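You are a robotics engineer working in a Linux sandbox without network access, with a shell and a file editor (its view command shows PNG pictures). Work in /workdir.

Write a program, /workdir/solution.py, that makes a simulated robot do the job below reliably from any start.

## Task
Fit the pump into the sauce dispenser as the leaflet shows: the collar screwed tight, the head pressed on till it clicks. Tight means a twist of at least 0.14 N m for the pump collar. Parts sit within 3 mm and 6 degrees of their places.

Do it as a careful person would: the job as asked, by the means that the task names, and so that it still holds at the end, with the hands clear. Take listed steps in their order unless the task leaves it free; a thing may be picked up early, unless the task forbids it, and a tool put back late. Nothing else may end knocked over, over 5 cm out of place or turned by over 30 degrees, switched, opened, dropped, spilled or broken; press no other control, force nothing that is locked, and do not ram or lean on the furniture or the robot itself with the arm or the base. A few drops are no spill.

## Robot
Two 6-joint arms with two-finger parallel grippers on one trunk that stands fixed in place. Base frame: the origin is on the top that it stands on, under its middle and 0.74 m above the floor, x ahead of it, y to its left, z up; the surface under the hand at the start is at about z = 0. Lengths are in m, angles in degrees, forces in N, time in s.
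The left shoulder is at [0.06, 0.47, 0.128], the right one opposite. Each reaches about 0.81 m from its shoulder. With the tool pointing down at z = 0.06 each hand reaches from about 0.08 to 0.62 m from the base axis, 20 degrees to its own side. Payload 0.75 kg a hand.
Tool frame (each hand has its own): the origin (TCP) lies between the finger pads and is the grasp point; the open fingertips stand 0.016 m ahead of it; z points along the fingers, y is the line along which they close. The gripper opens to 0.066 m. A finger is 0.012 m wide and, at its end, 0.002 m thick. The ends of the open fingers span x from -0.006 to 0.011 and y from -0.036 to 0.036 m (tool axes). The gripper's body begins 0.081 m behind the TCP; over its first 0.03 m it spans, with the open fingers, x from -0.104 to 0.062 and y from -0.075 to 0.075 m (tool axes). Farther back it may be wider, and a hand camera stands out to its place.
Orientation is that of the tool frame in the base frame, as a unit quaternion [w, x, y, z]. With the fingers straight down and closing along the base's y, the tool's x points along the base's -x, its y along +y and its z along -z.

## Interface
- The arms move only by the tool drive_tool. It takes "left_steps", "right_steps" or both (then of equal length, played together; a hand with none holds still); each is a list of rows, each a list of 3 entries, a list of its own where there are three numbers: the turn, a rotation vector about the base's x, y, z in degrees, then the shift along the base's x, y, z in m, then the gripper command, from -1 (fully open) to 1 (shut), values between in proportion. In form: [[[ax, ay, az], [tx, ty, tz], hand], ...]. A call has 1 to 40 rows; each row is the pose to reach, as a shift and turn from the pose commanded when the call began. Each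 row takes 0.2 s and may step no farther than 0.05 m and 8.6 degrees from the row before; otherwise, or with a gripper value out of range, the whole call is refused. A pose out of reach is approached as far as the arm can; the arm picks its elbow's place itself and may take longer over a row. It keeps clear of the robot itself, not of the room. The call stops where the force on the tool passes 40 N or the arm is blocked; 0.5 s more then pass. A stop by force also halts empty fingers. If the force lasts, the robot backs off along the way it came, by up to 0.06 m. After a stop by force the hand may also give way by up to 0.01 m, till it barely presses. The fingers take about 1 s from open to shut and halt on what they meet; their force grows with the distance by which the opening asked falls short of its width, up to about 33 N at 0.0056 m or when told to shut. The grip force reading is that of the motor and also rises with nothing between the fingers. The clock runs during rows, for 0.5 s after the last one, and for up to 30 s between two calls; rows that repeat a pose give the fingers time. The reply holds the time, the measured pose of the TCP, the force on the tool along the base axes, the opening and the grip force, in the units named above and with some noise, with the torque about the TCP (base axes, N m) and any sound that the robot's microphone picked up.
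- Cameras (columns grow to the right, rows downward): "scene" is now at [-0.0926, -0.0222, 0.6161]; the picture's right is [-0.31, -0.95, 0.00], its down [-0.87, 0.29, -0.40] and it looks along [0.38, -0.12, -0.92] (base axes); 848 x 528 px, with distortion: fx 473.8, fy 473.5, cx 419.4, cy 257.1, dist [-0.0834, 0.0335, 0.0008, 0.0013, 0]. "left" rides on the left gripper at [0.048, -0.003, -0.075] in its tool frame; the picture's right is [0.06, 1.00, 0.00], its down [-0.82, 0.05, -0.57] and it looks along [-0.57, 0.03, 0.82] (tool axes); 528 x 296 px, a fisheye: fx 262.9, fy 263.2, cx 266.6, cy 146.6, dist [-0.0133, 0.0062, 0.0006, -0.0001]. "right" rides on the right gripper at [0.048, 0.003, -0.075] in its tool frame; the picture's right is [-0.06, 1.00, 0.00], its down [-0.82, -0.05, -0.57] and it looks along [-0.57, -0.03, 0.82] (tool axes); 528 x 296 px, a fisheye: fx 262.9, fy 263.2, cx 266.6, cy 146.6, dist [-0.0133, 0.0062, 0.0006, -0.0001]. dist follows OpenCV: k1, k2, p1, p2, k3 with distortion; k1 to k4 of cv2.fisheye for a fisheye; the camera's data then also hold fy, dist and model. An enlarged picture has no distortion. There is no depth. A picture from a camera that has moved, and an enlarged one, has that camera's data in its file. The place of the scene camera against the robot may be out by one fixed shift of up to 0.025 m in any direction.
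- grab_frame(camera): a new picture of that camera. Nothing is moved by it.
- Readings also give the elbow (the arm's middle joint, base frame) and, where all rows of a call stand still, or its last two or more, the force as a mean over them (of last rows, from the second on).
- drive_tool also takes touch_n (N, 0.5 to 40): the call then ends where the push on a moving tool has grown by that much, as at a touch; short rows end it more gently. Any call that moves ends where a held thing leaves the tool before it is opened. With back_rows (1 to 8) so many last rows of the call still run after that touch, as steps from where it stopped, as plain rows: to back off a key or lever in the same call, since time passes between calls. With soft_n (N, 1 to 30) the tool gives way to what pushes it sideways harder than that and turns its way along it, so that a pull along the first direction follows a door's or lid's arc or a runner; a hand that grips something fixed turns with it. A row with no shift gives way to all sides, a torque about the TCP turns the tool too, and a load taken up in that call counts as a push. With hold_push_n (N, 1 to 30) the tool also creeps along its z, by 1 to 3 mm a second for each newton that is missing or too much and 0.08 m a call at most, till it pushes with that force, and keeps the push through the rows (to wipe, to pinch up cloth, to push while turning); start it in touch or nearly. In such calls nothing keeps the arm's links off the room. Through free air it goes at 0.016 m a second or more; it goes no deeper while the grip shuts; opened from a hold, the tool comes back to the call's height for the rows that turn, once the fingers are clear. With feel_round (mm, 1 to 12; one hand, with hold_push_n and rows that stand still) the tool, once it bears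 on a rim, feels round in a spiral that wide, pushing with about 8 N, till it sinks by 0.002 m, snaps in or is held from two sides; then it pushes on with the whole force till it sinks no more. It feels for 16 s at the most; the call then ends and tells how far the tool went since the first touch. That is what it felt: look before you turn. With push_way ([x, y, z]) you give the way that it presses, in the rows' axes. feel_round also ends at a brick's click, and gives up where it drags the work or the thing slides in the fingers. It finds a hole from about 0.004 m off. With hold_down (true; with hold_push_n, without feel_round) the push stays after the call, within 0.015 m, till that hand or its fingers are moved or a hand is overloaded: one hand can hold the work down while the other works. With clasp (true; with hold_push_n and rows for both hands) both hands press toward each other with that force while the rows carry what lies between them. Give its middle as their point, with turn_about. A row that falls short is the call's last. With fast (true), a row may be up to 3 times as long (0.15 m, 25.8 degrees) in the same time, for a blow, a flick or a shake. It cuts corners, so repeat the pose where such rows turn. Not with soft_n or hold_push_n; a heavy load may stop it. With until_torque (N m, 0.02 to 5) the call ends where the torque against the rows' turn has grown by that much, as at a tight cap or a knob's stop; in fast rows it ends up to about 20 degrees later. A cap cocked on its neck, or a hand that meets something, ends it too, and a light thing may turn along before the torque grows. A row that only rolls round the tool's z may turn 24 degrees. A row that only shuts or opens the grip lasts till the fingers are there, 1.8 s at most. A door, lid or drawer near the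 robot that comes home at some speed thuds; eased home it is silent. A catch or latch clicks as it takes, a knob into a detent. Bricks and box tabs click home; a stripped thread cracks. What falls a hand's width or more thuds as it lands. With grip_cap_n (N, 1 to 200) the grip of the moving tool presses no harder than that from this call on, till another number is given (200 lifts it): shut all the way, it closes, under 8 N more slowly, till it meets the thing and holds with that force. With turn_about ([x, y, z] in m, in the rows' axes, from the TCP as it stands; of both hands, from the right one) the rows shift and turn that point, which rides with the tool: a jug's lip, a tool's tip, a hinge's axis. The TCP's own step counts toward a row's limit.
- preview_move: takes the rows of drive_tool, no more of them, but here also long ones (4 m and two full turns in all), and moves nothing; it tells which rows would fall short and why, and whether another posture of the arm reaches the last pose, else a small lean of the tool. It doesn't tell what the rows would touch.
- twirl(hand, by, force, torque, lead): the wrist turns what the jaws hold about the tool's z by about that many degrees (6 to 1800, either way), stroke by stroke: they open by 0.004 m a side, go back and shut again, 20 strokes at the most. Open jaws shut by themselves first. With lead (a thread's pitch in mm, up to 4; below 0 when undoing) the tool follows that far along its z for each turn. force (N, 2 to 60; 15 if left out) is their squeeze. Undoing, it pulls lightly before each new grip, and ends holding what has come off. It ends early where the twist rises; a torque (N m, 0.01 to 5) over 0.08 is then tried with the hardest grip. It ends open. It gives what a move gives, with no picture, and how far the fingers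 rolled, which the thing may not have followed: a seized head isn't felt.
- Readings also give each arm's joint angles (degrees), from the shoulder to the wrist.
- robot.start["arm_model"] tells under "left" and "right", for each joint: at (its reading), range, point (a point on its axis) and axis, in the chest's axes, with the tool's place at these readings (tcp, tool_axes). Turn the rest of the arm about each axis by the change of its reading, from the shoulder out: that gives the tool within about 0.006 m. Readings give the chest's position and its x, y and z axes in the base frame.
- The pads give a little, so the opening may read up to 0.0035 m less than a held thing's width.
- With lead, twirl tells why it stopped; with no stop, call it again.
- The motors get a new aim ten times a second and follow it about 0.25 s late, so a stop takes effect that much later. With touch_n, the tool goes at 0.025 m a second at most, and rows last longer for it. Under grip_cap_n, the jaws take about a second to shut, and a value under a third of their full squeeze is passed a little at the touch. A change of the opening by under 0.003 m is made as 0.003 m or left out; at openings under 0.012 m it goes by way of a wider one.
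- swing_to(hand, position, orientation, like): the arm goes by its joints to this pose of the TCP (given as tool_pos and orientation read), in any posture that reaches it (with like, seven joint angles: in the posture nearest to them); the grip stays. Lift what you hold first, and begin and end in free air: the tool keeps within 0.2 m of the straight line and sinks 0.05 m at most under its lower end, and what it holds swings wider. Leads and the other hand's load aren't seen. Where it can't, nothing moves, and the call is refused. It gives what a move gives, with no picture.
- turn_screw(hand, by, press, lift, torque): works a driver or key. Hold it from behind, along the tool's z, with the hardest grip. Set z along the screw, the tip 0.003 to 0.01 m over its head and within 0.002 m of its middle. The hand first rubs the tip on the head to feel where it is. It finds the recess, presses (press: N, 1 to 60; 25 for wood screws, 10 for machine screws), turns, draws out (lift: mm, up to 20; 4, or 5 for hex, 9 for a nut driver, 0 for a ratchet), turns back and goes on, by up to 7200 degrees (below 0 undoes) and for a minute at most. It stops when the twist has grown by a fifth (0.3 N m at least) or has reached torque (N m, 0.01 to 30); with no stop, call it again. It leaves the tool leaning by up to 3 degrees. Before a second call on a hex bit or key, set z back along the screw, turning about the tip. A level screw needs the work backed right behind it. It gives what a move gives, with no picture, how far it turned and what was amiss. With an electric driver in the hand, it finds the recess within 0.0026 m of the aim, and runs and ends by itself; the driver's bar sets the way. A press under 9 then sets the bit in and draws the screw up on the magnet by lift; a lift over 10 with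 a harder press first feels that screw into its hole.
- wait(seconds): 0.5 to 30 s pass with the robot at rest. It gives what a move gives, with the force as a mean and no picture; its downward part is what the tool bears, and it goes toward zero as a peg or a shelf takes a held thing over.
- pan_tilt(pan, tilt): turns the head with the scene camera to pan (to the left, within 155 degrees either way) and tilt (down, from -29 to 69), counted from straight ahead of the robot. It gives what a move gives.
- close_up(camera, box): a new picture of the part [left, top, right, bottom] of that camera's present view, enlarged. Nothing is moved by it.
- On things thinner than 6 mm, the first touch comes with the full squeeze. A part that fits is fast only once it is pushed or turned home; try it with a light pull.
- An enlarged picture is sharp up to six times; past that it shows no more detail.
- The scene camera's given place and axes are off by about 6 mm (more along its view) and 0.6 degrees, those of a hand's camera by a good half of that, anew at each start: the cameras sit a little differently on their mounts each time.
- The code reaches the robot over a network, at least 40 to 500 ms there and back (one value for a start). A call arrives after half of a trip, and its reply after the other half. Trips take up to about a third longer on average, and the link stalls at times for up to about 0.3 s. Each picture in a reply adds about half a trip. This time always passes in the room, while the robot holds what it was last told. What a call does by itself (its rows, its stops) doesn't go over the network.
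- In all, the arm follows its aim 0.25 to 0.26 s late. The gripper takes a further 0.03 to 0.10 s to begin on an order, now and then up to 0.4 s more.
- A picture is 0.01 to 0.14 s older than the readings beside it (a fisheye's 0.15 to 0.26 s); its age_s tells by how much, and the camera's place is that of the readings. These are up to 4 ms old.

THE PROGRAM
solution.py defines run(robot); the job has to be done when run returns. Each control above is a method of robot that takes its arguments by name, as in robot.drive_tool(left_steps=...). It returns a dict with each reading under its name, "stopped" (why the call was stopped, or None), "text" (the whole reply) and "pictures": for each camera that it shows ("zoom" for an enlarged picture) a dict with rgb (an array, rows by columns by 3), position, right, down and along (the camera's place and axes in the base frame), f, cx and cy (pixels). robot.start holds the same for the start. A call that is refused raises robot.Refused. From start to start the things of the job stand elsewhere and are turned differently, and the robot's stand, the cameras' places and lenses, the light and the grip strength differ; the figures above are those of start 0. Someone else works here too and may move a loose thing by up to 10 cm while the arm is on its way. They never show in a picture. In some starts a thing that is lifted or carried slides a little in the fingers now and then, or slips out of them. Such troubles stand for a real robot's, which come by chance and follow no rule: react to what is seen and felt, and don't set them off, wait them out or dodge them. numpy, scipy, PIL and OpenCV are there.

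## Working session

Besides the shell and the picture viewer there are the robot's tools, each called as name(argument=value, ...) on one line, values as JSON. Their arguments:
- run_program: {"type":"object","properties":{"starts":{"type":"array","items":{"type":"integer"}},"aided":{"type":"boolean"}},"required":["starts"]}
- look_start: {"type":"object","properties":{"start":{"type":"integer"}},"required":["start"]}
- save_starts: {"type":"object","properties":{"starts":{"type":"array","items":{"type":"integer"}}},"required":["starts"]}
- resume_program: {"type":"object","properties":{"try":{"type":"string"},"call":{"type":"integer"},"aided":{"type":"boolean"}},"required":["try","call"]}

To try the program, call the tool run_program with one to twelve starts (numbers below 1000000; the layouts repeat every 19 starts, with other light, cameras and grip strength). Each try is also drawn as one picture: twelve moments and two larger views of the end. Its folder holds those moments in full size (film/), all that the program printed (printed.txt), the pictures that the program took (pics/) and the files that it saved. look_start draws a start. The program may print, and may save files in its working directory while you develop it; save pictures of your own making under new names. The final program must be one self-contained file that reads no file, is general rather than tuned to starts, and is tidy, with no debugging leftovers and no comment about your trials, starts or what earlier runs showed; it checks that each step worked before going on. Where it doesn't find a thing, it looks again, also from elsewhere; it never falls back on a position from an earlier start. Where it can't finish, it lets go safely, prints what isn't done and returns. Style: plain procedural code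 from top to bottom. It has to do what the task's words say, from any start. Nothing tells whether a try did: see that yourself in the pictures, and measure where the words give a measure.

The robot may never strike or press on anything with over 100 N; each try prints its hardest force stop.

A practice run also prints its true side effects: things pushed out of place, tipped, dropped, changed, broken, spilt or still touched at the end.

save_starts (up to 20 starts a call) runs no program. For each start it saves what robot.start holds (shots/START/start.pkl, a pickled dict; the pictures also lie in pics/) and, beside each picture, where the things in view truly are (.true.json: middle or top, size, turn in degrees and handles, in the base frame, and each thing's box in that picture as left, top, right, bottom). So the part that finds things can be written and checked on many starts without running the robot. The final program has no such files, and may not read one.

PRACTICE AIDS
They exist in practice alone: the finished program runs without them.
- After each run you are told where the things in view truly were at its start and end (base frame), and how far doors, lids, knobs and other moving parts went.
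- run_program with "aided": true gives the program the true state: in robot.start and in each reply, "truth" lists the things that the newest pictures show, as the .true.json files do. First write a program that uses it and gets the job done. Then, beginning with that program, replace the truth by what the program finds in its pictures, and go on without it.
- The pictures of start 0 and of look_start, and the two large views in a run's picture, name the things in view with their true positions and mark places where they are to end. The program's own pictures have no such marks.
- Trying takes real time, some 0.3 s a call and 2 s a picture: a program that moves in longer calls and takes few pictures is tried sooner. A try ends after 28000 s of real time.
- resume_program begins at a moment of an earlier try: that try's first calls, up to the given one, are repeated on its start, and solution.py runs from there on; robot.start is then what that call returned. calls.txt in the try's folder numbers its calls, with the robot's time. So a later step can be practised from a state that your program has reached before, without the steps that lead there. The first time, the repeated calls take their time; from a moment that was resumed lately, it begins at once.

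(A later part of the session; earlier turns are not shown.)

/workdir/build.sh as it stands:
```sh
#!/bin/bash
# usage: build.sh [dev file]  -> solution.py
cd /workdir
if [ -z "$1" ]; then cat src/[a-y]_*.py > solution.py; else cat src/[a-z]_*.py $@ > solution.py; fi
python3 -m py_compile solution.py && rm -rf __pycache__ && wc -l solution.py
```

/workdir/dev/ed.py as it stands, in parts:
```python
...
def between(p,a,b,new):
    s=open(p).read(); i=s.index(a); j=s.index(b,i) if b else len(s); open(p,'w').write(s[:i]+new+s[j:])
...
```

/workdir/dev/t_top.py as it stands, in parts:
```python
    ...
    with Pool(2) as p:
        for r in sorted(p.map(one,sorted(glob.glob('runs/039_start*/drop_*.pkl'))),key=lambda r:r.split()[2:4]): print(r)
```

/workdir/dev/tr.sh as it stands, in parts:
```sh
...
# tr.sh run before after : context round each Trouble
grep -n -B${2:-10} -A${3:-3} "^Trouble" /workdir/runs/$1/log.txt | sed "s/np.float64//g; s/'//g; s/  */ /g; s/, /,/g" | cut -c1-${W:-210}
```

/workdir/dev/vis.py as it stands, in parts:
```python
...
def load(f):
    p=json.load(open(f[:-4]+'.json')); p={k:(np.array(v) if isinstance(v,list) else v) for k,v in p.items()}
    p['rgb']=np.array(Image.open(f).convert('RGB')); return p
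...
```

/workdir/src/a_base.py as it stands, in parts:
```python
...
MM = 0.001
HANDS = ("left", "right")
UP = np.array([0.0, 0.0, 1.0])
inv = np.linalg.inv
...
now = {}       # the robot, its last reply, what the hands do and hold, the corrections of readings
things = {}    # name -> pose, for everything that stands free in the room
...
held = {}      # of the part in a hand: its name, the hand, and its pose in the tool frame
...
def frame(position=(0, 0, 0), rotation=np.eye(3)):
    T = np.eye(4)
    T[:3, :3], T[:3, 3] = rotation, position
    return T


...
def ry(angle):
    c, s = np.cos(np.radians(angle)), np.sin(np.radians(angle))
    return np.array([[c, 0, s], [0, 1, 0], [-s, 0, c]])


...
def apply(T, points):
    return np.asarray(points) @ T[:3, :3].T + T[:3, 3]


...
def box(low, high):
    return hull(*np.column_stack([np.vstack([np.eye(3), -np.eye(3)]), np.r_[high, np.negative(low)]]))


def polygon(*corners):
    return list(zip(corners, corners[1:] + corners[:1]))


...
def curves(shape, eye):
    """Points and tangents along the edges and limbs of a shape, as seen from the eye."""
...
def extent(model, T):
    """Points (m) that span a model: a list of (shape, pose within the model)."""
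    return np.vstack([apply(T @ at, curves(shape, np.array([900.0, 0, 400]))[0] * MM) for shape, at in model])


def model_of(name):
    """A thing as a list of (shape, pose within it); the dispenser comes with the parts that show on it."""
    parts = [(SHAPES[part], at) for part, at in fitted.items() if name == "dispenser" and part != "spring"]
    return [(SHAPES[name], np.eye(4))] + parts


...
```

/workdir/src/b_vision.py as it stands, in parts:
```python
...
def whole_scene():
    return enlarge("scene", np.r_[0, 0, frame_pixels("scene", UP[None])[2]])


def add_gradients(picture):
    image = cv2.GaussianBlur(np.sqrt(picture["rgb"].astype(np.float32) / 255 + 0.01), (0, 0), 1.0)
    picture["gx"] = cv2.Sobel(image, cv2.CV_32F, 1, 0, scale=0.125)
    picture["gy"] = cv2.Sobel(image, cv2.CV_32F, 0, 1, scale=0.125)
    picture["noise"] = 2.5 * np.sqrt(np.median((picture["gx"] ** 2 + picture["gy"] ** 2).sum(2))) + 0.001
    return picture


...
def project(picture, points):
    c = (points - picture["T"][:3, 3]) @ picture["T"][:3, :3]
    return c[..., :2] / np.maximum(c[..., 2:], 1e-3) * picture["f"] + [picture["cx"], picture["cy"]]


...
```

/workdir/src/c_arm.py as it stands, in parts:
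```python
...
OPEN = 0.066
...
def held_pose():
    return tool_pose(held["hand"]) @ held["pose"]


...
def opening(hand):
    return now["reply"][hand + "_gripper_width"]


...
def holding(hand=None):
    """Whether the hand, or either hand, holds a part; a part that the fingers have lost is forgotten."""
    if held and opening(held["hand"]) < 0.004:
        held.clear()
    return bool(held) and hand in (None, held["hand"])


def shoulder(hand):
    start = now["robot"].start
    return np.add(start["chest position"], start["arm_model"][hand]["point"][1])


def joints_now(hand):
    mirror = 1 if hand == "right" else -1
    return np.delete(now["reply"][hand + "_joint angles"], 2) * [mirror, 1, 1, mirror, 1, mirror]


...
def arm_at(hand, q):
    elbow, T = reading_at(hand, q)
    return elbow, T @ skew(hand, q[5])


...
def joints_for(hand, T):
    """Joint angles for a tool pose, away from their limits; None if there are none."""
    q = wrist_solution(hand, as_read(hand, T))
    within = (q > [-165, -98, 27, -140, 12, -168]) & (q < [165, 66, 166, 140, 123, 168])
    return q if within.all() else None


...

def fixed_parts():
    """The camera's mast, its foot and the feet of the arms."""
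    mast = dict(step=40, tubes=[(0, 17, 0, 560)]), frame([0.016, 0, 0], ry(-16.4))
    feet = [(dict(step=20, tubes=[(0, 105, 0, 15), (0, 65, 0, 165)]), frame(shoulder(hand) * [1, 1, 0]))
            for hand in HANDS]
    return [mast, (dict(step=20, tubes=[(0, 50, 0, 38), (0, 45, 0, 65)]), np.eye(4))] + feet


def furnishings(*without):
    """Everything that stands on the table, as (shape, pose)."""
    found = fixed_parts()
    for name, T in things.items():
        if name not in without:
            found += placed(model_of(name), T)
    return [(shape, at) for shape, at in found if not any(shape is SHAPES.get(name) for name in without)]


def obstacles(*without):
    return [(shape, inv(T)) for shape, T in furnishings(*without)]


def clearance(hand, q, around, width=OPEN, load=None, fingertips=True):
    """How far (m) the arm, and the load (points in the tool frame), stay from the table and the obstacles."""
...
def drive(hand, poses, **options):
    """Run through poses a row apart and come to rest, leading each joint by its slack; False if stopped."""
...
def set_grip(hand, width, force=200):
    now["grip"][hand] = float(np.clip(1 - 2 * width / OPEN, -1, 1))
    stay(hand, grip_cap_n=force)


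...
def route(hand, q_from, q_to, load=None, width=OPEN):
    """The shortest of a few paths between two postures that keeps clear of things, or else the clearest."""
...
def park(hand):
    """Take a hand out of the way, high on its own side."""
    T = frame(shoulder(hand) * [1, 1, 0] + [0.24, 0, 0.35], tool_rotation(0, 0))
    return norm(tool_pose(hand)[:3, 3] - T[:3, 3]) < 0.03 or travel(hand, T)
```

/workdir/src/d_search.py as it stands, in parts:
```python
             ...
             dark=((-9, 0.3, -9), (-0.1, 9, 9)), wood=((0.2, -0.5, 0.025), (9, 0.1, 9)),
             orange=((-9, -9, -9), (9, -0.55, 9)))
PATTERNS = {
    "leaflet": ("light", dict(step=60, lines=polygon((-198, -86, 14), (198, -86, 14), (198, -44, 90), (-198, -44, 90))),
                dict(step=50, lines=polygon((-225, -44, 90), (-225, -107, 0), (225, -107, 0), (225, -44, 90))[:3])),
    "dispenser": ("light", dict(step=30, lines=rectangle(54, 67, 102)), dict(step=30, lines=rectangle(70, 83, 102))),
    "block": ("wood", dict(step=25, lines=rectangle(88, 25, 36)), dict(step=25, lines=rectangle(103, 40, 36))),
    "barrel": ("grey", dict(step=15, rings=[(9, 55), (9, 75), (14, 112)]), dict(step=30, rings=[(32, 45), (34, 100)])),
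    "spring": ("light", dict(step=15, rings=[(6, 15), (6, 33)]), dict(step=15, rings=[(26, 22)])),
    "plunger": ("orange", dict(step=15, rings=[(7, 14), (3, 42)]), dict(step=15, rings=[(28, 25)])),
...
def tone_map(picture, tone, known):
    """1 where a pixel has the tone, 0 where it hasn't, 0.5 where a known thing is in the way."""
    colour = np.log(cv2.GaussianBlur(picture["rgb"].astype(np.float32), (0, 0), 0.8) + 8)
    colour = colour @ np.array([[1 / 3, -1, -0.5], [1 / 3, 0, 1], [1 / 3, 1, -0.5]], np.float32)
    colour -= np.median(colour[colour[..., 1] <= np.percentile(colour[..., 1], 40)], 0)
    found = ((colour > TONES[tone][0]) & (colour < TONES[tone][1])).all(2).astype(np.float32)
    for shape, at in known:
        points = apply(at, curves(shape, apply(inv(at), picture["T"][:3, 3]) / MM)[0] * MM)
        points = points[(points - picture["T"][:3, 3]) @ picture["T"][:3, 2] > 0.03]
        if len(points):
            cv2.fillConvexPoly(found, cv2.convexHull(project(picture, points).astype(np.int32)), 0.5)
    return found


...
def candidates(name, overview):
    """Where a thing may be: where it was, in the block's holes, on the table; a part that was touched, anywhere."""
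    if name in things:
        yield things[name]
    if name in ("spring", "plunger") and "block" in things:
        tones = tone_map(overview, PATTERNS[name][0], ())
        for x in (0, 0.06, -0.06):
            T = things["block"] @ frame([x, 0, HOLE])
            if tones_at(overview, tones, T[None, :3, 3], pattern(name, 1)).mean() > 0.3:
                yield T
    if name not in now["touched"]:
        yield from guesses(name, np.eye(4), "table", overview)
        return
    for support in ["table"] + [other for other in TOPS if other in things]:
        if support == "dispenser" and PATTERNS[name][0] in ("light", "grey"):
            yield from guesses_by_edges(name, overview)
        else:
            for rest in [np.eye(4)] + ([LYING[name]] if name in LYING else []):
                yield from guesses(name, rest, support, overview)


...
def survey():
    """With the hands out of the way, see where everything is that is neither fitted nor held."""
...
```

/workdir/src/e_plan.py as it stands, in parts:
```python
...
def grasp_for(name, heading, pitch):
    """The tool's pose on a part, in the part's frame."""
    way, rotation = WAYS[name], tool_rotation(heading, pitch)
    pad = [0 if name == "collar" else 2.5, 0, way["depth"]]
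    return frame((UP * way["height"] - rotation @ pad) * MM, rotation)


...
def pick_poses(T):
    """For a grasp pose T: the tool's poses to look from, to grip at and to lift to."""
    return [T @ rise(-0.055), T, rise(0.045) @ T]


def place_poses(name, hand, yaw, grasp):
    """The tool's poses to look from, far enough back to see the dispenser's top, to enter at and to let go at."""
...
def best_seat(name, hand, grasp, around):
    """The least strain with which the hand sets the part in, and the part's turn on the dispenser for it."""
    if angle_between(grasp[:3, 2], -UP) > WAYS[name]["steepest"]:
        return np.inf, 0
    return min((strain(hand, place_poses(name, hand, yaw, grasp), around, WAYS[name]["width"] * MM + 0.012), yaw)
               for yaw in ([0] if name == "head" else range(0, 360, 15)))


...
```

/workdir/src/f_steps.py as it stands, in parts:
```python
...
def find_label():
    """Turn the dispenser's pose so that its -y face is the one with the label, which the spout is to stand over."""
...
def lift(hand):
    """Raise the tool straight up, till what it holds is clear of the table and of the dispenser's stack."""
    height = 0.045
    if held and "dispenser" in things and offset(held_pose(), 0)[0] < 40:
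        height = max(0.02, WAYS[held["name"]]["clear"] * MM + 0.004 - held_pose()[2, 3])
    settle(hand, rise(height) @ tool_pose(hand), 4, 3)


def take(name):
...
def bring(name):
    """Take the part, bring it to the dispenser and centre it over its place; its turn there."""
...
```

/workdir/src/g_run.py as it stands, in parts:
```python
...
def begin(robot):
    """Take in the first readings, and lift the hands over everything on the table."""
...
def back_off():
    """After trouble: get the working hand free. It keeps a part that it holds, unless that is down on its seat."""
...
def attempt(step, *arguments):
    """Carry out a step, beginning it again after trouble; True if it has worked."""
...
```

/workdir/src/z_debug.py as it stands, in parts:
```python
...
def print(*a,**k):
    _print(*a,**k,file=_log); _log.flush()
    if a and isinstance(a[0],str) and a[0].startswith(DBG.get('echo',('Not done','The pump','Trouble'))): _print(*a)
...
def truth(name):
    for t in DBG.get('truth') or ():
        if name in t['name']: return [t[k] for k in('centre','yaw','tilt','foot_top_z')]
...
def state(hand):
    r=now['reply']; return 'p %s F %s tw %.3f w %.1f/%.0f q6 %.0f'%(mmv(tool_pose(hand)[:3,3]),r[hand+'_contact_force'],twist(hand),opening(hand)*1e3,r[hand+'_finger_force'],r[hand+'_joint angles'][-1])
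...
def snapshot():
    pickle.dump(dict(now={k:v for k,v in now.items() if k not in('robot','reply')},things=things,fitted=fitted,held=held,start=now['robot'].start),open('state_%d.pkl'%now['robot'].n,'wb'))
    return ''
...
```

View /workdir/pics/m.png

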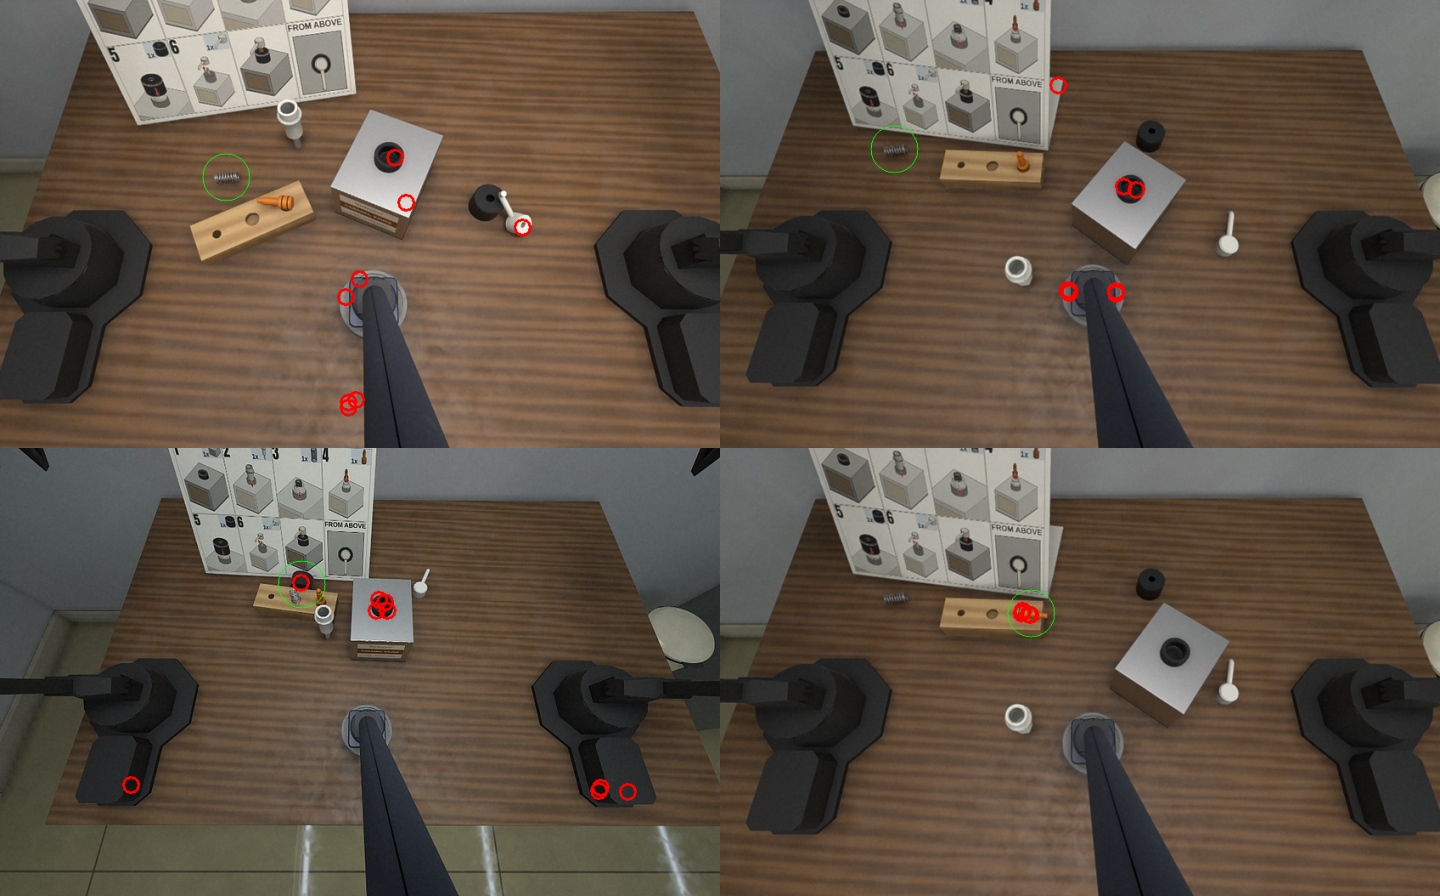

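```bash
cd /workdir && cat > /tmp/e2.py <<'EOF'
from dev.ed import *
between(C,'def fixed_parts(','def furnishings(','''def fixed_parts():
    """The camera's mast, its foot and the feet of the arms."""
    mast = dict(step=40, tubes=[(0, 17, 0, 560)]), frame([0.016, 0, 0], ry(-16.4))
    plate = dict(step=20, rings=[(56, 38)], tubes=[(0, 50, 0, 38), (0, 45, 0, 65)]), np.eye(4)
    foot = dict(step=20, rings=[(110, 15)], lines=polygon((-215, -60, 0), (-215, 60, 0), (-215, 0, 70)),
                tubes=[(0, 105, 0, 15), (0, 65, 0, 165)], hulls=[box((-205, -50, 0), (0, 50, 70))])
    return [mast, plate] + [(foot, frame(shoulder(hand) * [1, 1, 0])) for hand in HANDS]


''')
sub(D,'''"spring": ("light",''','''"spring": ("steel",''')
sub(D,'''             orange=((-9, -9, -9), (9, -0.55, 9)))''','''             steel=((-0.6, 0.2, -9), (9, 9, 9)), orange=((-9, -9, -9), (9, -0.55, 9)))''')
sub(D,'''PATTERNS[name][0] in ("light", "grey")''','''PATTERNS[name][0] not in ("dark", "orange")''')
EOF
PYTHONPATH=. python3 /tmp/e2.py; cat > dev/v_mask.py <<'EOF'
from dev.st import *
import glob,cv2
from PIL import Image
ims=[]
for a in sys.argv[1:]:
    r,n=a.split(':'); run=r if '_' in r else '039_start'+r; n=int(n); S=pickle.load(open(f'runs/{run}/drop_{n}.pkl','rb')); name=S['name']
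    state(run,min((int(g.split('_')[-1][:-4]) for g in glob.glob(f'runs/{run}/state_*.pkl')),key=lambda k:abs(k-n))); things.pop(name,None)
    pic=add_gradients(S['pics'][0]); t=tone_map(pic,PATTERNS[name][0],furnishings(name)); im=pic['rgb'].astype(float)
    im[...,0]+=120*(t==1); im[...,1]+=50*(t==.5)
    ims.append(cv2.resize(im.clip(0,255).astype(np.uint8),(720,448),interpolation=cv2.INTER_AREA))
while len(ims)%2: ims.append(0*ims[0])
Image.fromarray(np.vstack([np.hstack(ims[i:i+2]) for i in range(0,len(ims),2)])).save('pics/m.png')
EOF
python3 -m dev.v_mask 0:328 2:297 15:294 9:44;  python3 -m dev.t_top | grep spring
```

```text
0 328 spring z0.010 tilt90 | S0:504 S0:19 S0:417 L10:458 L10:304 L10:466 S102:335 S102:309 | 1s
2 297 spring z0.010 tilt90 | S0:363 S0:26 S0:423 L10:553 L10:543 L10:450 S102:497 S102:478 | 1s
11 492 spring z0.046 tilt77 | S26:8 S0:312 S0:403 S0:896 L10:443 L10:430 L10:516 S36:13 L46:4 L46:17 L46:13 S102:162 S102:169 | 2s
15 435 spring z0.046 tilt77 | S26:12 S0:472 S0:308 S0:598 L10:319 L10:457 L10:433 S36:15 L46:1 L46:1 L46:13 S102:156 S102:289 | 2s
6 40 spring z0.046 tilt90 | S0:256 S0:425 S0:266 L10:172 L10:191 L10:195 S36:10 L46:14 L46:20 S102:259 S102:278 | 2s
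7 332 spring z0.046 tilt90 | S0:307 S0:251 S0:429 L10:378 L10:382 L10:354 S36:17 L46:8 L46:7 L46:5 S102:208 S102:195 | 1s
9 44 spring z0.112 tilt90 | S0:188 S0:102 S0:212 L10:207 L10:223 L10:197 S102:53 S102:59 | 1s
10 310 spring z0.122 tilt0 | S0:301 S0:313 S0:125 L10:336 L10:324 L10:315 S102:1 S102:51 | 1s
```

View /workdir/pics/m.png

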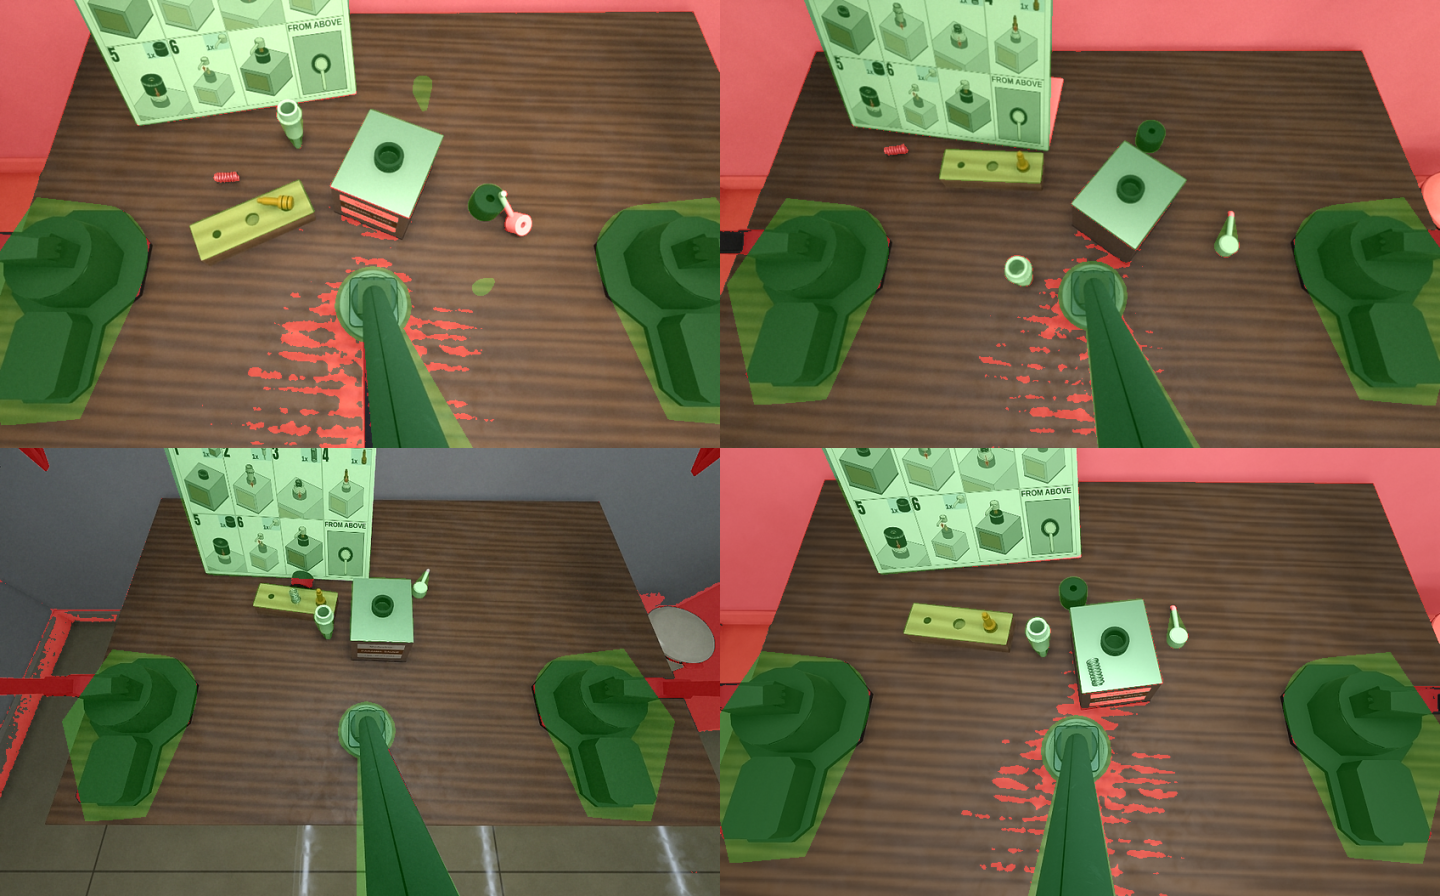

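```bash
cd /workdir && cat > /tmp/c1.py <<'EOF'
from dev.st import *
import glob,cv2
for f in sorted(glob.glob('runs/039_start*/drop_*.pkl')):
    S=pickle.load(open(f,'rb'))
    if S['name']!='spring': continue
    t=[t for t in S['truth'] if 'spring' in t['name']][0]; p=S['pics'][0]
    c=np.log(cv2.GaussianBlur(p['rgb'].astype(np.float32),(0,0),0.8)+8)@np.array([[1/3,-1,-0.5],[1/3,0,1],[1/3,1,-0.5]],np.float32)
    c-=np.median(c[c[...,1]<=np.percentile(c[...,1],40)],0)
    def patch(P,r):
        u,v=project(p,np.array(P)).astype(int); return c[v-r:v+r+1,u-r:u+r+1].reshape(-1,3)
    s=patch(t['centre'],5); sh=np.vstack([patch([x,y,0],15) for x in(-.02,-.06,-.1) for y in (.08,-.085)])
    print(f[9:-4],p['rgb'].shape,t['centre'][2],'spring b',np.percentile(s[:,0],[10,50,90]),'blue',np.percentile(s[:,1],[10,50,90]),'sheen blue',np.percentile(sh[:,1],[50,90,99]))
EOF
PYTHONPATH=. python3 /tmp/c1.py
```

```text
Traceback (most recent call last):
  File "/tmp/c1.py", line 1, in <module>
    from dev.st import *
  File "/workdir/dev/st.py", line 2, in <module>
    ns=load_core(); globals().update(ns); np.set_printoptions(precision=3,suppress=True,linewidth=200)
  File "/workdir/dev/off.py", line 5, in load_core
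    ns={}; exec(compile(''.join(open(f).read() for f in sorted(glob.glob('src/[a-y]_*.py')))+extra,'core','exec'),ns); return ns
           ~~~~^^^^^^^^^^^^^^^^^^^^^^^^^^^^^^^^^^^^^^^^^^^^^^^^^^^^^^^^^^^^^^^^^^^^^^^^^^^^^^^^^^^^^^^^^^^^^^^^^^^^^^
  File "core", line 12, in <module>
ModuleNotFoundError: No module named 'cv2'
```

```bash
cd /workdir && PYTHONPATH=.:$PYTHONPATH python3 /tmp/c1.py
```

```text
start0/drop_328 (527, 848, 3) 0.01 spring b [-0.289  0.112  0.388] blue [0.258 0.438 0.513] sheen blue [0.188 0.241 0.622]
start10/drop_310 (527, 848, 3) 0.122 spring b [0.135 0.544 0.726] blue [0.493 0.52  0.534] sheen blue [0.207 0.26  0.302]
start11/drop_492 (527, 848, 3) 0.046 spring b [0.043 0.303 0.586] blue [0.155 0.431 0.487] sheen blue [0.173 0.23  0.635]
start15/drop_435 (527, 848, 3) 0.046 spring b [-0.166  0.178  0.376] blue [0.042 0.257 0.386] sheen blue [0.164 0.255 0.703]
start2/drop_297 (527, 848, 3) 0.01 spring b [-0.15   0.011  0.244] blue [0.163 0.428 0.497] sheen blue [0.169 0.43  0.723]
start6/drop_40 (527, 848, 3) 0.046 spring b [0.03  0.155 0.34 ] blue [0.137 0.336 0.389] sheen blue [0.167 0.226 0.26 ]
start7/drop_332 (527, 848, 3) 0.046 spring b [-0.022  0.208  0.458] blue [0.13  0.289 0.425] sheen blue [0.17  0.235 0.302]
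start9/drop_44 (527, 848, 3) 0.112 spring b [0.256 0.541 0.763] blue [0.528 0.537 0.552] sheen blue [0.18  0.231 0.267]
```

```bash
cd /workdir && cat > /tmp/e3.py <<'EOF'
from dev.ed import *
sub(D,'steel=((-0.6, 0.2, -9), (9, 9, 9))','steel=((-0.5, 0.28, -9), (9, 9, 9))')
sub(D,'''        points = apply(at, curves(shape, apply(inv(at), picture["T"][:3, 3]) / MM)[0] * MM)
''','''        points = curves(shape, apply(inv(at), picture["T"][:3, 3]) / MM)[0] * MM
        points = apply(at, np.vstack([points, points * [1, 1, 0]]))
''')
EOF
PYTHONPATH=.:$PYTHONPATH python3 /tmp/e3.py; python3 -m dev.t_top | grep spring
cat > dev/d1.py <<'EOF'


DBG['echo']=('Not done',)
def drop_test(name,mode,rng):
    if not attempt(lambda:(survey(),name=='head' and find_label(),take(name))): _print('RESULT',name,'not taken'); return False
    hand=held['hand']
    cost,yaw=best_seat(name,hand,inv(held['pose']),obstacles())
    if mode and cost<np.inf:
        goal=joints_for(hand,place_poses(name,hand,yaw,inv(held['pose']))[0])
        path=route(hand,joints_now(hand),goal,extent(model_of(name),held['pose'])[::20],opening(hand))
        k=len(path) if mode==2 else max(1,int(len(path)*rng.uniform(0.15,0.75)))
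        drive(hand,[arm_at(hand,q)[1] for q in path[:k]])
    where=mmv(held_pose()[:3,3])
    set_grip(hand,OPEN); now['robot'].wait(seconds=3); held.clear(); back_off()
    for h in HANDS: park(h)
    ov=whole_scene(); t=truth(name); n=now['robot'].n
    pickle.dump(dict(name=name,truth=DBG.get('truth'),pics=[{k:p[k] for k in('rgb','T','f','cx','cy','camera')} for p in (ov,)]),open('drop_%d.pkl'%n,'wb')); snapshot()
    print('DROPPED',name,mode,where,t,'call',n)
    ok=attempt(lambda:(survey(),bring(name)))
    print('RESULT',name,'mode',mode,'from',where,t,'ok',ok,'troubles',len(now['troubles']),'call',n); _print('RESULT',name,mode,t and t[2],t and t[0][2],ok,len(now['troubles']),n)
    if holding(): lift(held['hand'])
    attempt(set_down)
    return ok

def _run(robot):
    begin(robot); attempt(calibrate)
    rng=np.random.default_rng(int(robot.start['pictures']['scene']['rgb'].sum())%100000)
    for name in rng.permutation(['spring','plunger','collar','barrel']).tolist()[:3]:
        if not drop_test(name,int(rng.choice([0,0,1,1])),rng): break
EOF
./build.sh dev/d1.py
```

```text
0 328 spring z0.010 tilt90 | S0:504 S0:19 L10:513 L10:8 L10:488 S102:335 S102:309 | 1s
2 297 spring z0.010 tilt90 | S0:20 L10:6 L10:13 L10:10 S102:497 S102:478 | 1s
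11 492 spring z0.046 tilt77 | S26:8 S0:662 S0:180 L10:306 L10:326 L10:309 S36:13 L46:4 L46:4 S102:162 S102:169 | 1s
15 435 spring z0.046 tilt77 | S26:12 S0:485 S0:609 S0:547 L10:623 L10:638 L10:676 L46:1 L46:1 L46:13 S102:156 S102:289 | 1s
6 40 spring z0.046 tilt90 | S0:335 S0:358 S0:414 L10:381 S36:19 L46:2 L46:9 S102:259 S102:278 | 2s
7 332 spring z0.046 tilt90 | S0:307 S0:568 S0:410 L10:317 L10:347 L10:327 L46:2 L46:15 L46:10 S102:208 S102:195 | 1s
9 44 spring z0.112 tilt90 | L10:115 S102:53 S102:59 | 1s
10 310 spring z0.122 tilt0 | S0:246 L10:269 L10:246 L10:247 S102:1 S102:51 | 1s
1662 solution.py
```

run_program(starts=[0,2,3,4,6,7,11,15], aided=true)

```text
start 0: the program ran to its end; ended at 419 s after 464 calls; force stops 0; side effects: none; picture: runs/041_start0/film.png
truly, at the start (base frame, m): sauce dispenser middle [0.205, -0.024, 0.06], turned -114.0 degrees; pump barrel middle [0.296, 0.135, 0.056], turned -8.0 degrees; pump spring middle [0.136, 0.194, 0.046], turned -64.0 degrees; pump plunger middle [0.162, 0.14, 0.055], turned -64.0 degrees; pump collar middle [0.17, -0.195, 0.019], turned 84.0 degrees; pump head middle [0.075, -0.256, 0.012], turned -94.0 degrees; pump leaflet middle [0.469, 0.251, 0.133], turned -80.0 degrees; pump parts block middle [0.136, 0.194, 0.018], turned -64.0 degrees
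truly, at the end (base frame, m): sauce dispenser middle [0.205, -0.024, 0.06], turned -114.0 degrees; pump barrel middle [0.362, -0.079, 0.056], turned -4.0 degrees; pump spring middle [0.136, 0.194, 0.046], turned -64.0 degrees; pump plunger middle [0.15, 0.127, 0.043], turned -42.0 degrees; pump collar middle [0.488, -0.125, 0.019], turned 25.0 degrees; pump head middle [0.075, -0.256, 0.012], turned -94.0 degrees; pump leaflet middle [0.469, 0.251, 0.133], turned -80.0 degrees
RESULT barrel 0 0 0.056 True 0 40
RESULT collar 0 0 0.019 True 0 138
RESULT plunger 0 92 0.043 False 6 276

start 2: the program ran to its end; ended at 476 s after 351 calls; force stops 0; side effects: none; picture: runs/041_start2/film.png
truly, at the start (base frame, m): sauce dispenser middle [0.156, -0.06, 0.06], turned 52.0 degrees; pump barrel middle [0.027, 0.114, 0.056], turned 105.0 degrees; pump spring middle [0.243, 0.188, 0.046], turned -92.0 degrees; pump plunger middle [0.241, 0.128, 0.055], turned -92.0 degrees; pump collar middle [0.34, -0.136, 0.019], turned 126.0 degrees; pump head middle [0.119, -0.252, 0.012], turned 74.0 degrees; pump leaflet middle [0.424, 0.28, 0.133], turned -98.0 degrees; pump parts block middle [0.243, 0.188, 0.018], turned -92.0 degrees
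truly, at the end (base frame, m): sauce dispenser middle [0.156, -0.06, 0.06], turned 52.0 degrees; pump barrel middle [0.027, 0.114, 0.056], turned 105.0 degrees; pump spring middle [0.243, 0.188, 0.046], turned -92.0 degrees; pump plunger middle [0.229, 0.124, 0.055], turned -86.0 degrees; pump collar middle [0.34, -0.136, 0.019], turned 126.0 degrees; pump head middle [0.119, -0.252, 0.012], turned 74.0 degrees; pump leaflet middle [0.424, 0.28, 0.133], turned -98.0 degrees; pump parts block middle [0.243, 0.188, 0.018], turned -92.0 degrees
RESULT plunger 0 34 0.055 False 6 42

start 3: the program ran to its end; ended at 420 s after 387 calls; force stops 0; side effects: none; picture: runs/041_start3/film.png
truly, at the start (base frame, m): sauce dispenser middle [0.2, -0.08, 0.06], turned 157.0 degrees; pump barrel middle [0.296, 0.26, 0.056], turned 175.0 degrees; pump spring middle [0.309, 0.144, 0.046], turned -66.0 degrees; pump plunger middle [0.333, 0.089, 0.055], turned -66.0 degrees; pump collar middle [0.345, -0.256, 0.019], turned 42.0 degrees; pump head middle [0.356, -0.386, 0.012], turned -18.0 degrees; pump parts block middle [0.309, 0.144, 0.018], turned -66.0 degrees; pump leaflet middle [0.529, 0.182, 0.133], turned -97.0 degrees
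truly, at the end (base frame, m): sauce dispenser middle [0.2, -0.08, 0.06], turned 157.0 degrees; pump barrel middle [0.114, 0.072, 0.056], turned 133.0 degrees; pump spring middle [0.161, 0.142, 0.02], turned -78.0 degrees; pump plunger middle [0.333, 0.089, 0.055], turned -66.0 degrees; pump collar middle [0.362, -0.138, 0.019], turned -11.0 degrees; pump head middle [0.356, -0.386, 0.012], turned -18.0 degrees; pump parts block middle [0.309, 0.144, 0.018], turned -66.0 degrees; pump leaflet middle [0.529, 0.182, 0.133], turned -97.0 degrees
RESULT collar 1 0 0.019 True 0 43
RESULT barrel 1 0 0.092 True 0 156
RESULT spring 1 0 0.02 True 0 303

start 4: the program ran to its end; ended at 816 s after 644 calls; force stops 1, the hardest at 47 N; side effects: none; picture: runs/041_start4/film.png
truly, at the start (base frame, m): sauce dispenser middle [0.322, -0.124, 0.06], turned -54.0 degrees; pump barrel middle [0.147, -0.048, 0.056], turned -130.0 degrees; pump spring middle [0.292, 0.213, 0.046], turned -84.0 degrees; pump plunger middle [0.299, 0.153, 0.055], turned -84.0 degrees; pump collar middle [0.163, -0.137, 0.019], turned 80.0 degrees; pump head middle [0.349, -0.313, 0.012], turned 90.0 degrees; pump parts block middle [0.292, 0.213, 0.018], turned -84.0 degrees; pump leaflet middle [0.517, 0.217, 0.133], turned -90.0 degrees
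truly, at the end (base frame, m): sauce dispenser middle [0.293, -0.176, 0.06], turned -54.0 degrees; pump barrel middle [0.147, -0.048, 0.056], turned -130.0 degrees; pump spring middle [0.407, 0.196, 0.01], turned 163.0 degrees; pump plunger middle [0.298, 0.153, 0.055], turned -83.0 degrees; pump collar middle [0.148, 0.078, 0.019], turned 96.0 degrees; pump head middle [0.349, -0.313, 0.012], turned 90.0 degrees; pump parts block middle [0.292, 0.213, 0.018], turned -84.0 degrees; pump leaflet middle [0.517, 0.217, 0.133], turned -90.0 degrees
RESULT collar 1 0 0.019 True 0 59
RESULT spring 0 90 0.01 False 6 186

start 6: the program ran to its end; ended at 115 s after 134 calls; force stops 0; side effects: none; picture: runs/041_start6/film.png
truly, at the start (base frame, m): sauce dispenser middle [0.147, -0.078, 0.06], turned 164.0 degrees; pump barrel middle [0.151, 0.108, 0.056], turned 114.0 degrees; pump spring middle [0.074, 0.164, 0.046], turned -91.0 degrees; pump plunger middle [0.073, 0.104, 0.055], turned -91.0 degrees; pump collar middle [0.236, -0.221, 0.019], turned 71.0 degrees; pump head middle [0.03, -0.247, 0.012], turned -139.0 degrees; pump leaflet middle [0.387, 0.207, 0.133], turned -89.0 degrees
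truly, at the end (base frame, m): sauce dispenser middle [0.147, -0.078, 0.06], turned 164.0 degrees; pump barrel middle [0.151, 0.108, 0.056], turned 114.0 degrees; pump spring middle [0.074, 0.165, 0.046], turned -91.0 degrees; pump plunger middle [0.09, 0.13, 0.047], turned -36.0 degrees; pump collar middle [0.236, -0.221, 0.019], turned 71.0 degrees; pump head middle [0.03, -0.247, 0.012], turned -139.0 degrees; pump leaflet middle [0.387, 0.207, 0.133], turned -89.0 degrees
RESULT plunger 0 90 0.047 False 6 39

start 7: the program ran to its end; ended at 617 s after 470 calls; force stops 0; side effects: none; picture: runs/041_start7/film.png
truly, at the start (base frame, m): sauce dispenser middle [0.367, 0.036, 0.06], turned -7.0 degrees; pump barrel middle [0.187, 0.454, 0.056], turned -32.0 degrees; pump spring middle [0.298, 0.238, 0.046], turned -93.0 degrees; pump plunger middle [0.295, 0.178, 0.055], turned -93.0 degrees; pump collar middle [0.536, -0.205, 0.019], turned -54.0 degrees; pump head middle [0.273, -0.135, 0.012], turned -119.0 degrees; pump parts block middle [0.298, 0.238, 0.018], turned -93.0 degrees; pump leaflet middle [0.58, 0.299, 0.133], turned -84.0 degrees
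truly, at the end (base frame, m): sauce dispenser middle [0.367, 0.036, 0.06], turned -7.0 degrees; pump barrel middle [0.187, 0.454, 0.056], turned -32.0 degrees; pump spring middle [0.302, 0.167, 0.045], turned -45.0 degrees; pump plunger middle [0.089, 0.143, 0.029], turned -9.0 degrees; pump collar middle [0.195, 0.041, 0.019], turned -99.0 degrees; pump head middle [0.273, -0.135, 0.012], turned -119.0 degrees; pump parts block middle [0.302, 0.237, 0.018], turned -88.0 degrees; pump leaflet middle [0.58, 0.299, 0.133], turned -84.0 degrees
RESULT collar 1 0 0.019 True 0 41
RESULT plunger 1 92 0.043 True 0 151
RESULT spring 1 64 0.045 False 6 261

start 11: the program ran to its end; ended at 254 s after 198 calls; force stops 0; side effects: none; picture: runs/041_start11/film.png
truly, at the start (base frame, m): sauce dispenser middle [0.235, 0.014, 0.06], turned -85.0 degrees; pump barrel middle [0.068, 0.157, 0.056], turned -156.0 degrees; pump spring middle [0.277, 0.223, 0.046], turned -101.0 degrees; pump plunger middle [0.265, 0.165, 0.055], turned -101.0 degrees; pump collar middle [0.377, -0.057, 0.019], turned -116.0 degrees; pump head middle [0.245, -0.233, 0.012], turned 102.0 degrees; pump parts block middle [0.277, 0.223, 0.018], turned -101.0 degrees; pump leaflet middle [0.468, 0.319, 0.133], turned -96.0 degrees
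truly, at the end (base frame, m): sauce dispenser middle [0.235, 0.014, 0.06], turned -85.0 degrees; pump barrel middle [0.068, 0.157, 0.056], turned -156.0 degrees; pump spring middle [0.316, 0.19, 0.01], turned 171.0 degrees; pump plunger middle [0.265, 0.165, 0.055], turned -101.0 degrees; pump collar middle [0.377, -0.057, 0.019], turned -116.0 degrees; pump head middle [0.245, -0.233, 0.012], turned 102.0 degrees; pump leaflet middle [0.468, 0.319, 0.133], turned -96.0 degrees; pump parts block middle [0.276, 0.224, 0.018], turned -101.0 degrees
RESULT spring 1 90 0.01 False 6 43

start 15: the program ran to its end; ended at 263 s after 192 calls; force stops 0; side effects: none; picture: runs/041_start15/film.png
truly, at the start (base frame, m): sauce dispenser middle [0.237, -0.032, 0.06], turned -92.0 degrees; pump barrel middle [0.214, 0.144, 0.056], turned -131.0 degrees; pump spring middle [0.304, 0.164, 0.046], turned -98.0 degrees; pump plunger middle [0.295, 0.105, 0.055], turned -98.0 degrees; pump collar middle [0.393, -0.117, 0.019], turned -156.0 degrees; pump head middle [0.381, -0.299, 0.012], turned -126.0 degrees; pump parts block middle [0.304, 0.164, 0.018], turned -98.0 degrees; pump leaflet middle [0.488, 0.195, 0.133], turned -93.0 degrees
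truly, at the end (base frame, m): sauce dispenser middle [0.237, -0.032, 0.06], turned -92.0 degrees; pump barrel middle [0.214, 0.144, 0.056], turned -131.0 degrees; pump spring middle [0.36, 0.153, 0.01], turned -45.0 degrees; pump plunger middle [0.294, 0.105, 0.055], turned -98.0 degrees; pump collar middle [0.393, -0.117, 0.019], turned -156.0 degrees; pump head middle [0.381, -0.299, 0.012], turned -126.0 degrees; pump leaflet middle [0.488, 0.195, 0.133], turned -93.0 degrees
RESULT spring 0 90 0.01 False 6 43
```

```bash
cd /workdir && for s in 0 2 4 6 7 11 15; do echo "== $s"; awk '/^DROPPED/{buf=""} {buf=buf"\n"$0} END{print buf}' runs/041_start$s/log.txt | grep -E "^(DROPPED|Trouble)|best_grip|call [0-9]+ drive" | sed "s/np.float64//g; s/'//g; s/  */ /g; s/, /,/g" | cut -c1-150 | uniq -c | head -14; done; grep -n -B12 -A3 "call [0-9]* drive_tool" runs/041_start4/log.txt | grep -v "m#" | sed "s/np.float64//g; s/'//g; s/  */ /g; s/, /,/g" | cut -c1-200 | tail -30
```

```text
== 0
      1 DROPPED plunger 0 [163.7,141.3,69.2] [[0.15,0.127,0.043],-42.0,92,[0.029,0.057]] call 276
      6 Trouble: neither hand can take the plunger.
== 2
      1 DROPPED plunger 0 [236.6,131.3,70.7] [[0.229,0.124,0.055],-86.0,34,[0.024,0.087]] call 42
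      6 Trouble: the plunger is not to be found.
== 4
      1 DROPPED spring 0 [288.8,220.5,68.4] [[0.407,0.196,0.01],163.0,90,[-0.004,0.024]] call 186
      6 Trouble: the spring is not to be found.
== 6
      1 DROPPED plunger 0 [72.6,102.9,72.3] [[0.09,0.13,0.047],-36.0,90,[0.032,0.062]] call 39
      6 Trouble: neither hand can take the plunger.
== 7
      1 DROPPED spring 1 [324.3,180.0,102.3] [[0.302,0.167,0.045],-45.0,64,[0.024,0.067]] call 261
      6 Trouble: neither hand can take the spring.
== 11
      1 DROPPED spring 1 [271.0,170.9,159.3] [[0.316,0.19,0.01],171.0,90,[-0.004,0.024]] call 43
      1  < best_grip [spring] (right,55,[156.0,34.0,90.0,-25.0,86.0,-10.0])
      1 Trouble: the spring is not where it was.
      1  < best_grip [spring] (right,55,[154.0,35.0,88.0,-24.0,87.0,-12.0])
      1 Trouble: the spring is not where it was.
      1  < best_grip [spring] (right,55,[125.0,8.0,136.0,69.0,32.0,66.0])
      1 Trouble: the spring is not where it was.
      1  < best_grip [spring] (right,55,[155.0,35.0,89.0,-24.0,87.0,-11.0])
      1 Trouble: the spring is not where it was.
      1  < best_grip [spring] (right,45,[121.0,10.0,141.0,91.0,38.0,41.0])
      1 Trouble: the spring is not where it was.
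      1  < best_grip [spring] (right,55,[151.0,37.0,83.0,-14.0,92.0,-25.0])
      1 Trouble: the spring is not where it was.
== 15
      1 DROPPED spring 0 [302.0,162.5,69.0] [[0.36,0.153,0.01],-45.0,90,[0.0,0.021]] call 43
      1  < best_grip [spring] (right,55,[151.0,29.0,99.0,-28.0,80.0,-12.0])
      1 Trouble: the spring is not where it was.
      5 Trouble: neither hand can take the spring.
15- < within_reach [right] True
16- < best_grip [collar] (right,24,[81.0,2.0,134.0,-31.0,28.0,61.0])
17-> check_hand [right] call 17 t=9 real=46
19- < see_dispenser [right,0.03] skew [-0.7,2.0,1.5] [-1.1 -0.1 -0.3] p [292.4,-168.1,263.4] F [-0.8,-1.7,2.5] tw 0.051 w 65.9/0 q6 -9
20: call 21 drive_tool stopped in row 8 (right hand): the force on the tool passed its limit at 47 N (the readings are from after the stop); the commanded pose is now the measured one {stopped in row 
21- travel FAILED right [146.3,-153.6,78.8] p [185.7,-148.3,120.5] F [-1.4,-6.6,-2.0] tw 0.034 w 65.9/0 q6 48
22-Trouble: the hand cant get to the collar.
23-> back_off [] call 21 t=27 real=58
--
34-> take [collar] call 34 t=33 real=91
35- < within_reach [right] True
36- < best_grip [collar] (right,32,[91.0,8.0,129.0,-48.0,45.0,112.0])
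37-> check_hand [right] call 35 t=33 real=94
39- < see_dispenser [right,0.03] skew [-0.4,2.3,1.3] [-1.1 -0.1 -0.4] p [267.3,-221.5,271.7] F [0.9,1.0,5.3] tw -0.021 w 65.9/0 q6 -10
43- < close_in [collar,right] err [0.0,1.1,0.1] [0. 0.1 0.3] p [159.3,-132.8,31.7] F [-0.2,9.3,0.2] tw 0.016 w 51.8/33 q6 112
45- < attempt [] (True,)
46: call 52 drive_tool None {heard: thud}
47-> back_off [] call 53 t=69 real=150
48-DROPPED collar 1 [171.5,-212.7,166.0] [[0.133,-0.229,0.019],93.0,0,[0.0,0.038]] call 59
--
126- < survey [] {leaflet: [517.1,220.3,0.0,-89],dispenser: [295.1,-174.9,0.0,-54],block: [291.6,214.1,0.0,-83],head: [324.7,-312.8,0.0,89],barrel: [147.8,-47.2,0.0,0],plunger: [298.6,154.6,26.0,-83],
127-> take [spring] call 155 t=180 real=403
128- < within_reach [right] True
129- < best_grip [spring] (right,45,[69.0,56.0,42.0,13.0,39.0,-20.0])
130-> check_hand [right] call 156 t=180 real=406
134- < close_in [spring,right] err [-1.5,-0.3,-0.2] [ 0. -0.4 -0.1] p [288.2,213.9,64.2] F [-5.0,-15.9,0.3] tw -0.032 w 18.4/33 q6 -19
136- < attempt [] (True,)
137-> back_off [] call 176 t=220 real=455
138: call 178 drive_tool None {right hand out of reach,approached as far as the arm can: row 3 (row 3: the arm is stretched; short by 0.003 m and 0.0 degrees)}
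139-DROPPED spring 0 [288.8,220.5,68.4] [[0.407,0.196,0.01],163.0,90,[-0.004,0.024]] call 186
```

```bash
cd /workdir && cat > dev/t_ly.py <<'EOF'
from dev.st import *
import glob
for a in sys.argv[1:]:
    r,name=a.split(':'); run='041_start'+r
    n=max(int(g.split('_')[-1][:-4]) for g in glob.glob(f'runs/{run}/state_*.pkl')); state(run,n); now['troubles'].clear()
    S=pickle.load(open(sorted(glob.glob(f'runs/{run}/drop_*.pkl'),key=lambda g:int(g.split('_')[-1][:-4]))[-1],'rb'))
    t=[t for t in S['truth'] if name in t['name']][0]
    print(a,'truth',t['centre'],t['yaw'],t['tilt'])
    if name not in things: continue
    T=things[name]; print('  known mid',apply(T,UP*0.025),'axis',T[:3,2])
    around=obstacles(name)
    for hand in HANDS:
      for pitch in (45,55,65,78,90):
        best=(-9,)
        for h in range(0,360,15):
            G=T@grasp_for(name,h,pitch)
            if G[2,2]>-0.3: continue
            qs=[joints_for(hand,U) for U in pick_poses(G)]
            if any(q is None for q in qs): continue
            g=[clearance(hand,q,around) for q in qs]; g2=clearance(hand,qs[1],around,fingertips=False)
            best=max(best,(round(min(g)*1e3,1),round(g2*1e3,1),h))
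        print('   ',hand,pitch,best,end='')
      print()
EOF
python3 -m dev.t_ly 0:plunger 6:plunger 7:spring 15:spring 11:spring | sed 's/np.float64//g'; grep -A40 DROPPED runs/041_start11/log.txt | grep -E "spri" | sed "s/np.float64//g; s/'//g; s/  */ /g; s/, /,/g" | cut -c1-120 | head -30
```

```text
0:plunger truth [0.15, 0.127, 0.043] -42.0 92
  known mid [0.151 0.129 0.045] axis [-0.673 -0.735 -0.087]
    left 45 (-9,)    left 55 (-9,)    left 65 ((-0.7), (1.3), 45)    left 78 ((2.8), (27.3), 30)    left 90 ((5.4), (32.8), 15)
    right 45 (-9,)    right 55 (-9,)    right 65 ((-3.3), (1.9), 15)    right 78 ((-2.4), (26.3), 15)    right 90 ((-3.1), (7.5), 345)
6:plunger truth [0.09, 0.13, 0.047] -36.0 90
  known mid [0.089 0.125 0.045] axis [ 0.598  0.797 -0.087]
    left 45 ((-8.7), (12.2), 345)    left 55 (-9,)    left 65 (-9,)    left 78 ((-8.4), (32.6), 345)    left 90 ((-6.4), (34.2), 345)
    right 45 (-9,)    right 55 (-9,)    right 65 (-9,)    right 78 (-9,)    right 90 (-9,)
7:spring truth [0.302, 0.167, 0.045] -45.0 64
  known mid [0.525 0.118 0.01 ] axis [ 0.102 -0.995  0.   ]
    left 45 (-9,)    left 55 (-9,)    left 65 (-9,)    left 78 (-9,)    left 90 (-9,)
    right 45 (-9,)    right 55 (-9,)    right 65 (-9,)    right 78 (-9,)    right 90 (-9,)
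15:spring truth [0.36, 0.153, 0.01] -45.0 90
  known mid [ 0.375 -0.004  0.01 ] axis [-0.95  -0.312  0.   ]
    left 45 (-9,)    left 55 (-9,)    left 65 (-9,)    left 78 (-9,)    left 90 ((-4.0), (-4.0), 0)
    right 45 (-9,)    right 55 (-9,)    right 65 (-9,)    right 78 (-9,)    right 90 ((-4.0), (-4.0), 0)
11:spring truth [0.316, 0.19, 0.01] 171.0 90
DROPPED spring 1 [271.0,170.9,159.3] [[0.316,0.19,0.01],171.0,90,[-0.004,0.024]] call 43
 m#25 scene spri q 0.09 d [-6.1,-11.1,0.6] rot [0.0,-0.0,0.0] t=56 (0.4s)
 m#26 scene spri q 0.45 d [-0.1,-11.2,0.5] rot [-0.1,10.4,-1.3] t=56 (0.3s)
 m#27 scene spri q 0.71 d [-10.9,1.7,0.2] rot [0.2,10.5,1.4] t=56 (0.3s)
 m#28 scene spri q 0.25 d [-18.8,17.3,-1.9] rot [-0.1,0.5,0.3] t=56 (0.3s)
 m#29 scene spri q 0.19 d [0.7,-2.5,0.0] rot [0.1,-0.1,-0.0] t=56 (0.3s)
 m#30 scene spri q 0.15 d [20.3,-0.2,1.9] rot [-0.0,0.0,0.0] t=56 (0.4s)
 < survey [] {leaflet: [463.1,317.4,0.0,-96],dispenser: [233.9,14.1,0.0,95],block: [274.7,222.7,0.0,-101],collar: [375.2
> bring [spring] call 57 t=56 real=137
> take [spring] call 57 t=56 real=137
 < best_grip [spring] (right,55,[156.0,34.0,90.0,-25.0,86.0,-10.0])
 m#32 right spri q 0.20 d [-26.5,-23.0,-2.8] rot [-0.0,-2.8,4.2] t=80 (0.7s)
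Trouble: the spring is not where it was.
 m#40 scene spri q 0.06 d [-0.1,0.3,-0.0] rot [-0.0,-0.0,-0.0] t=92 (0.3s)
 m#41 scene spri q 0.45 d [-0.2,6.7,-0.3] rot [0.1,10.5,0.6] t=92 (0.3s)
 m#42 scene spri q 0.71 d [-8.2,11.7,-0.4] rot [0.2,10.5,1.6] t=92 (0.2s)
 m#43 scene spri q 0.34 d [-29.9,2.4,-2.1] rot [0.9,-2.8,-4.6] t=92 (0.3s)
 m#44 scene spri q 0.19 d [1.6,-2.6,0.1] rot [0.0,-0.0,0.0] t=92 (0.3s)
```

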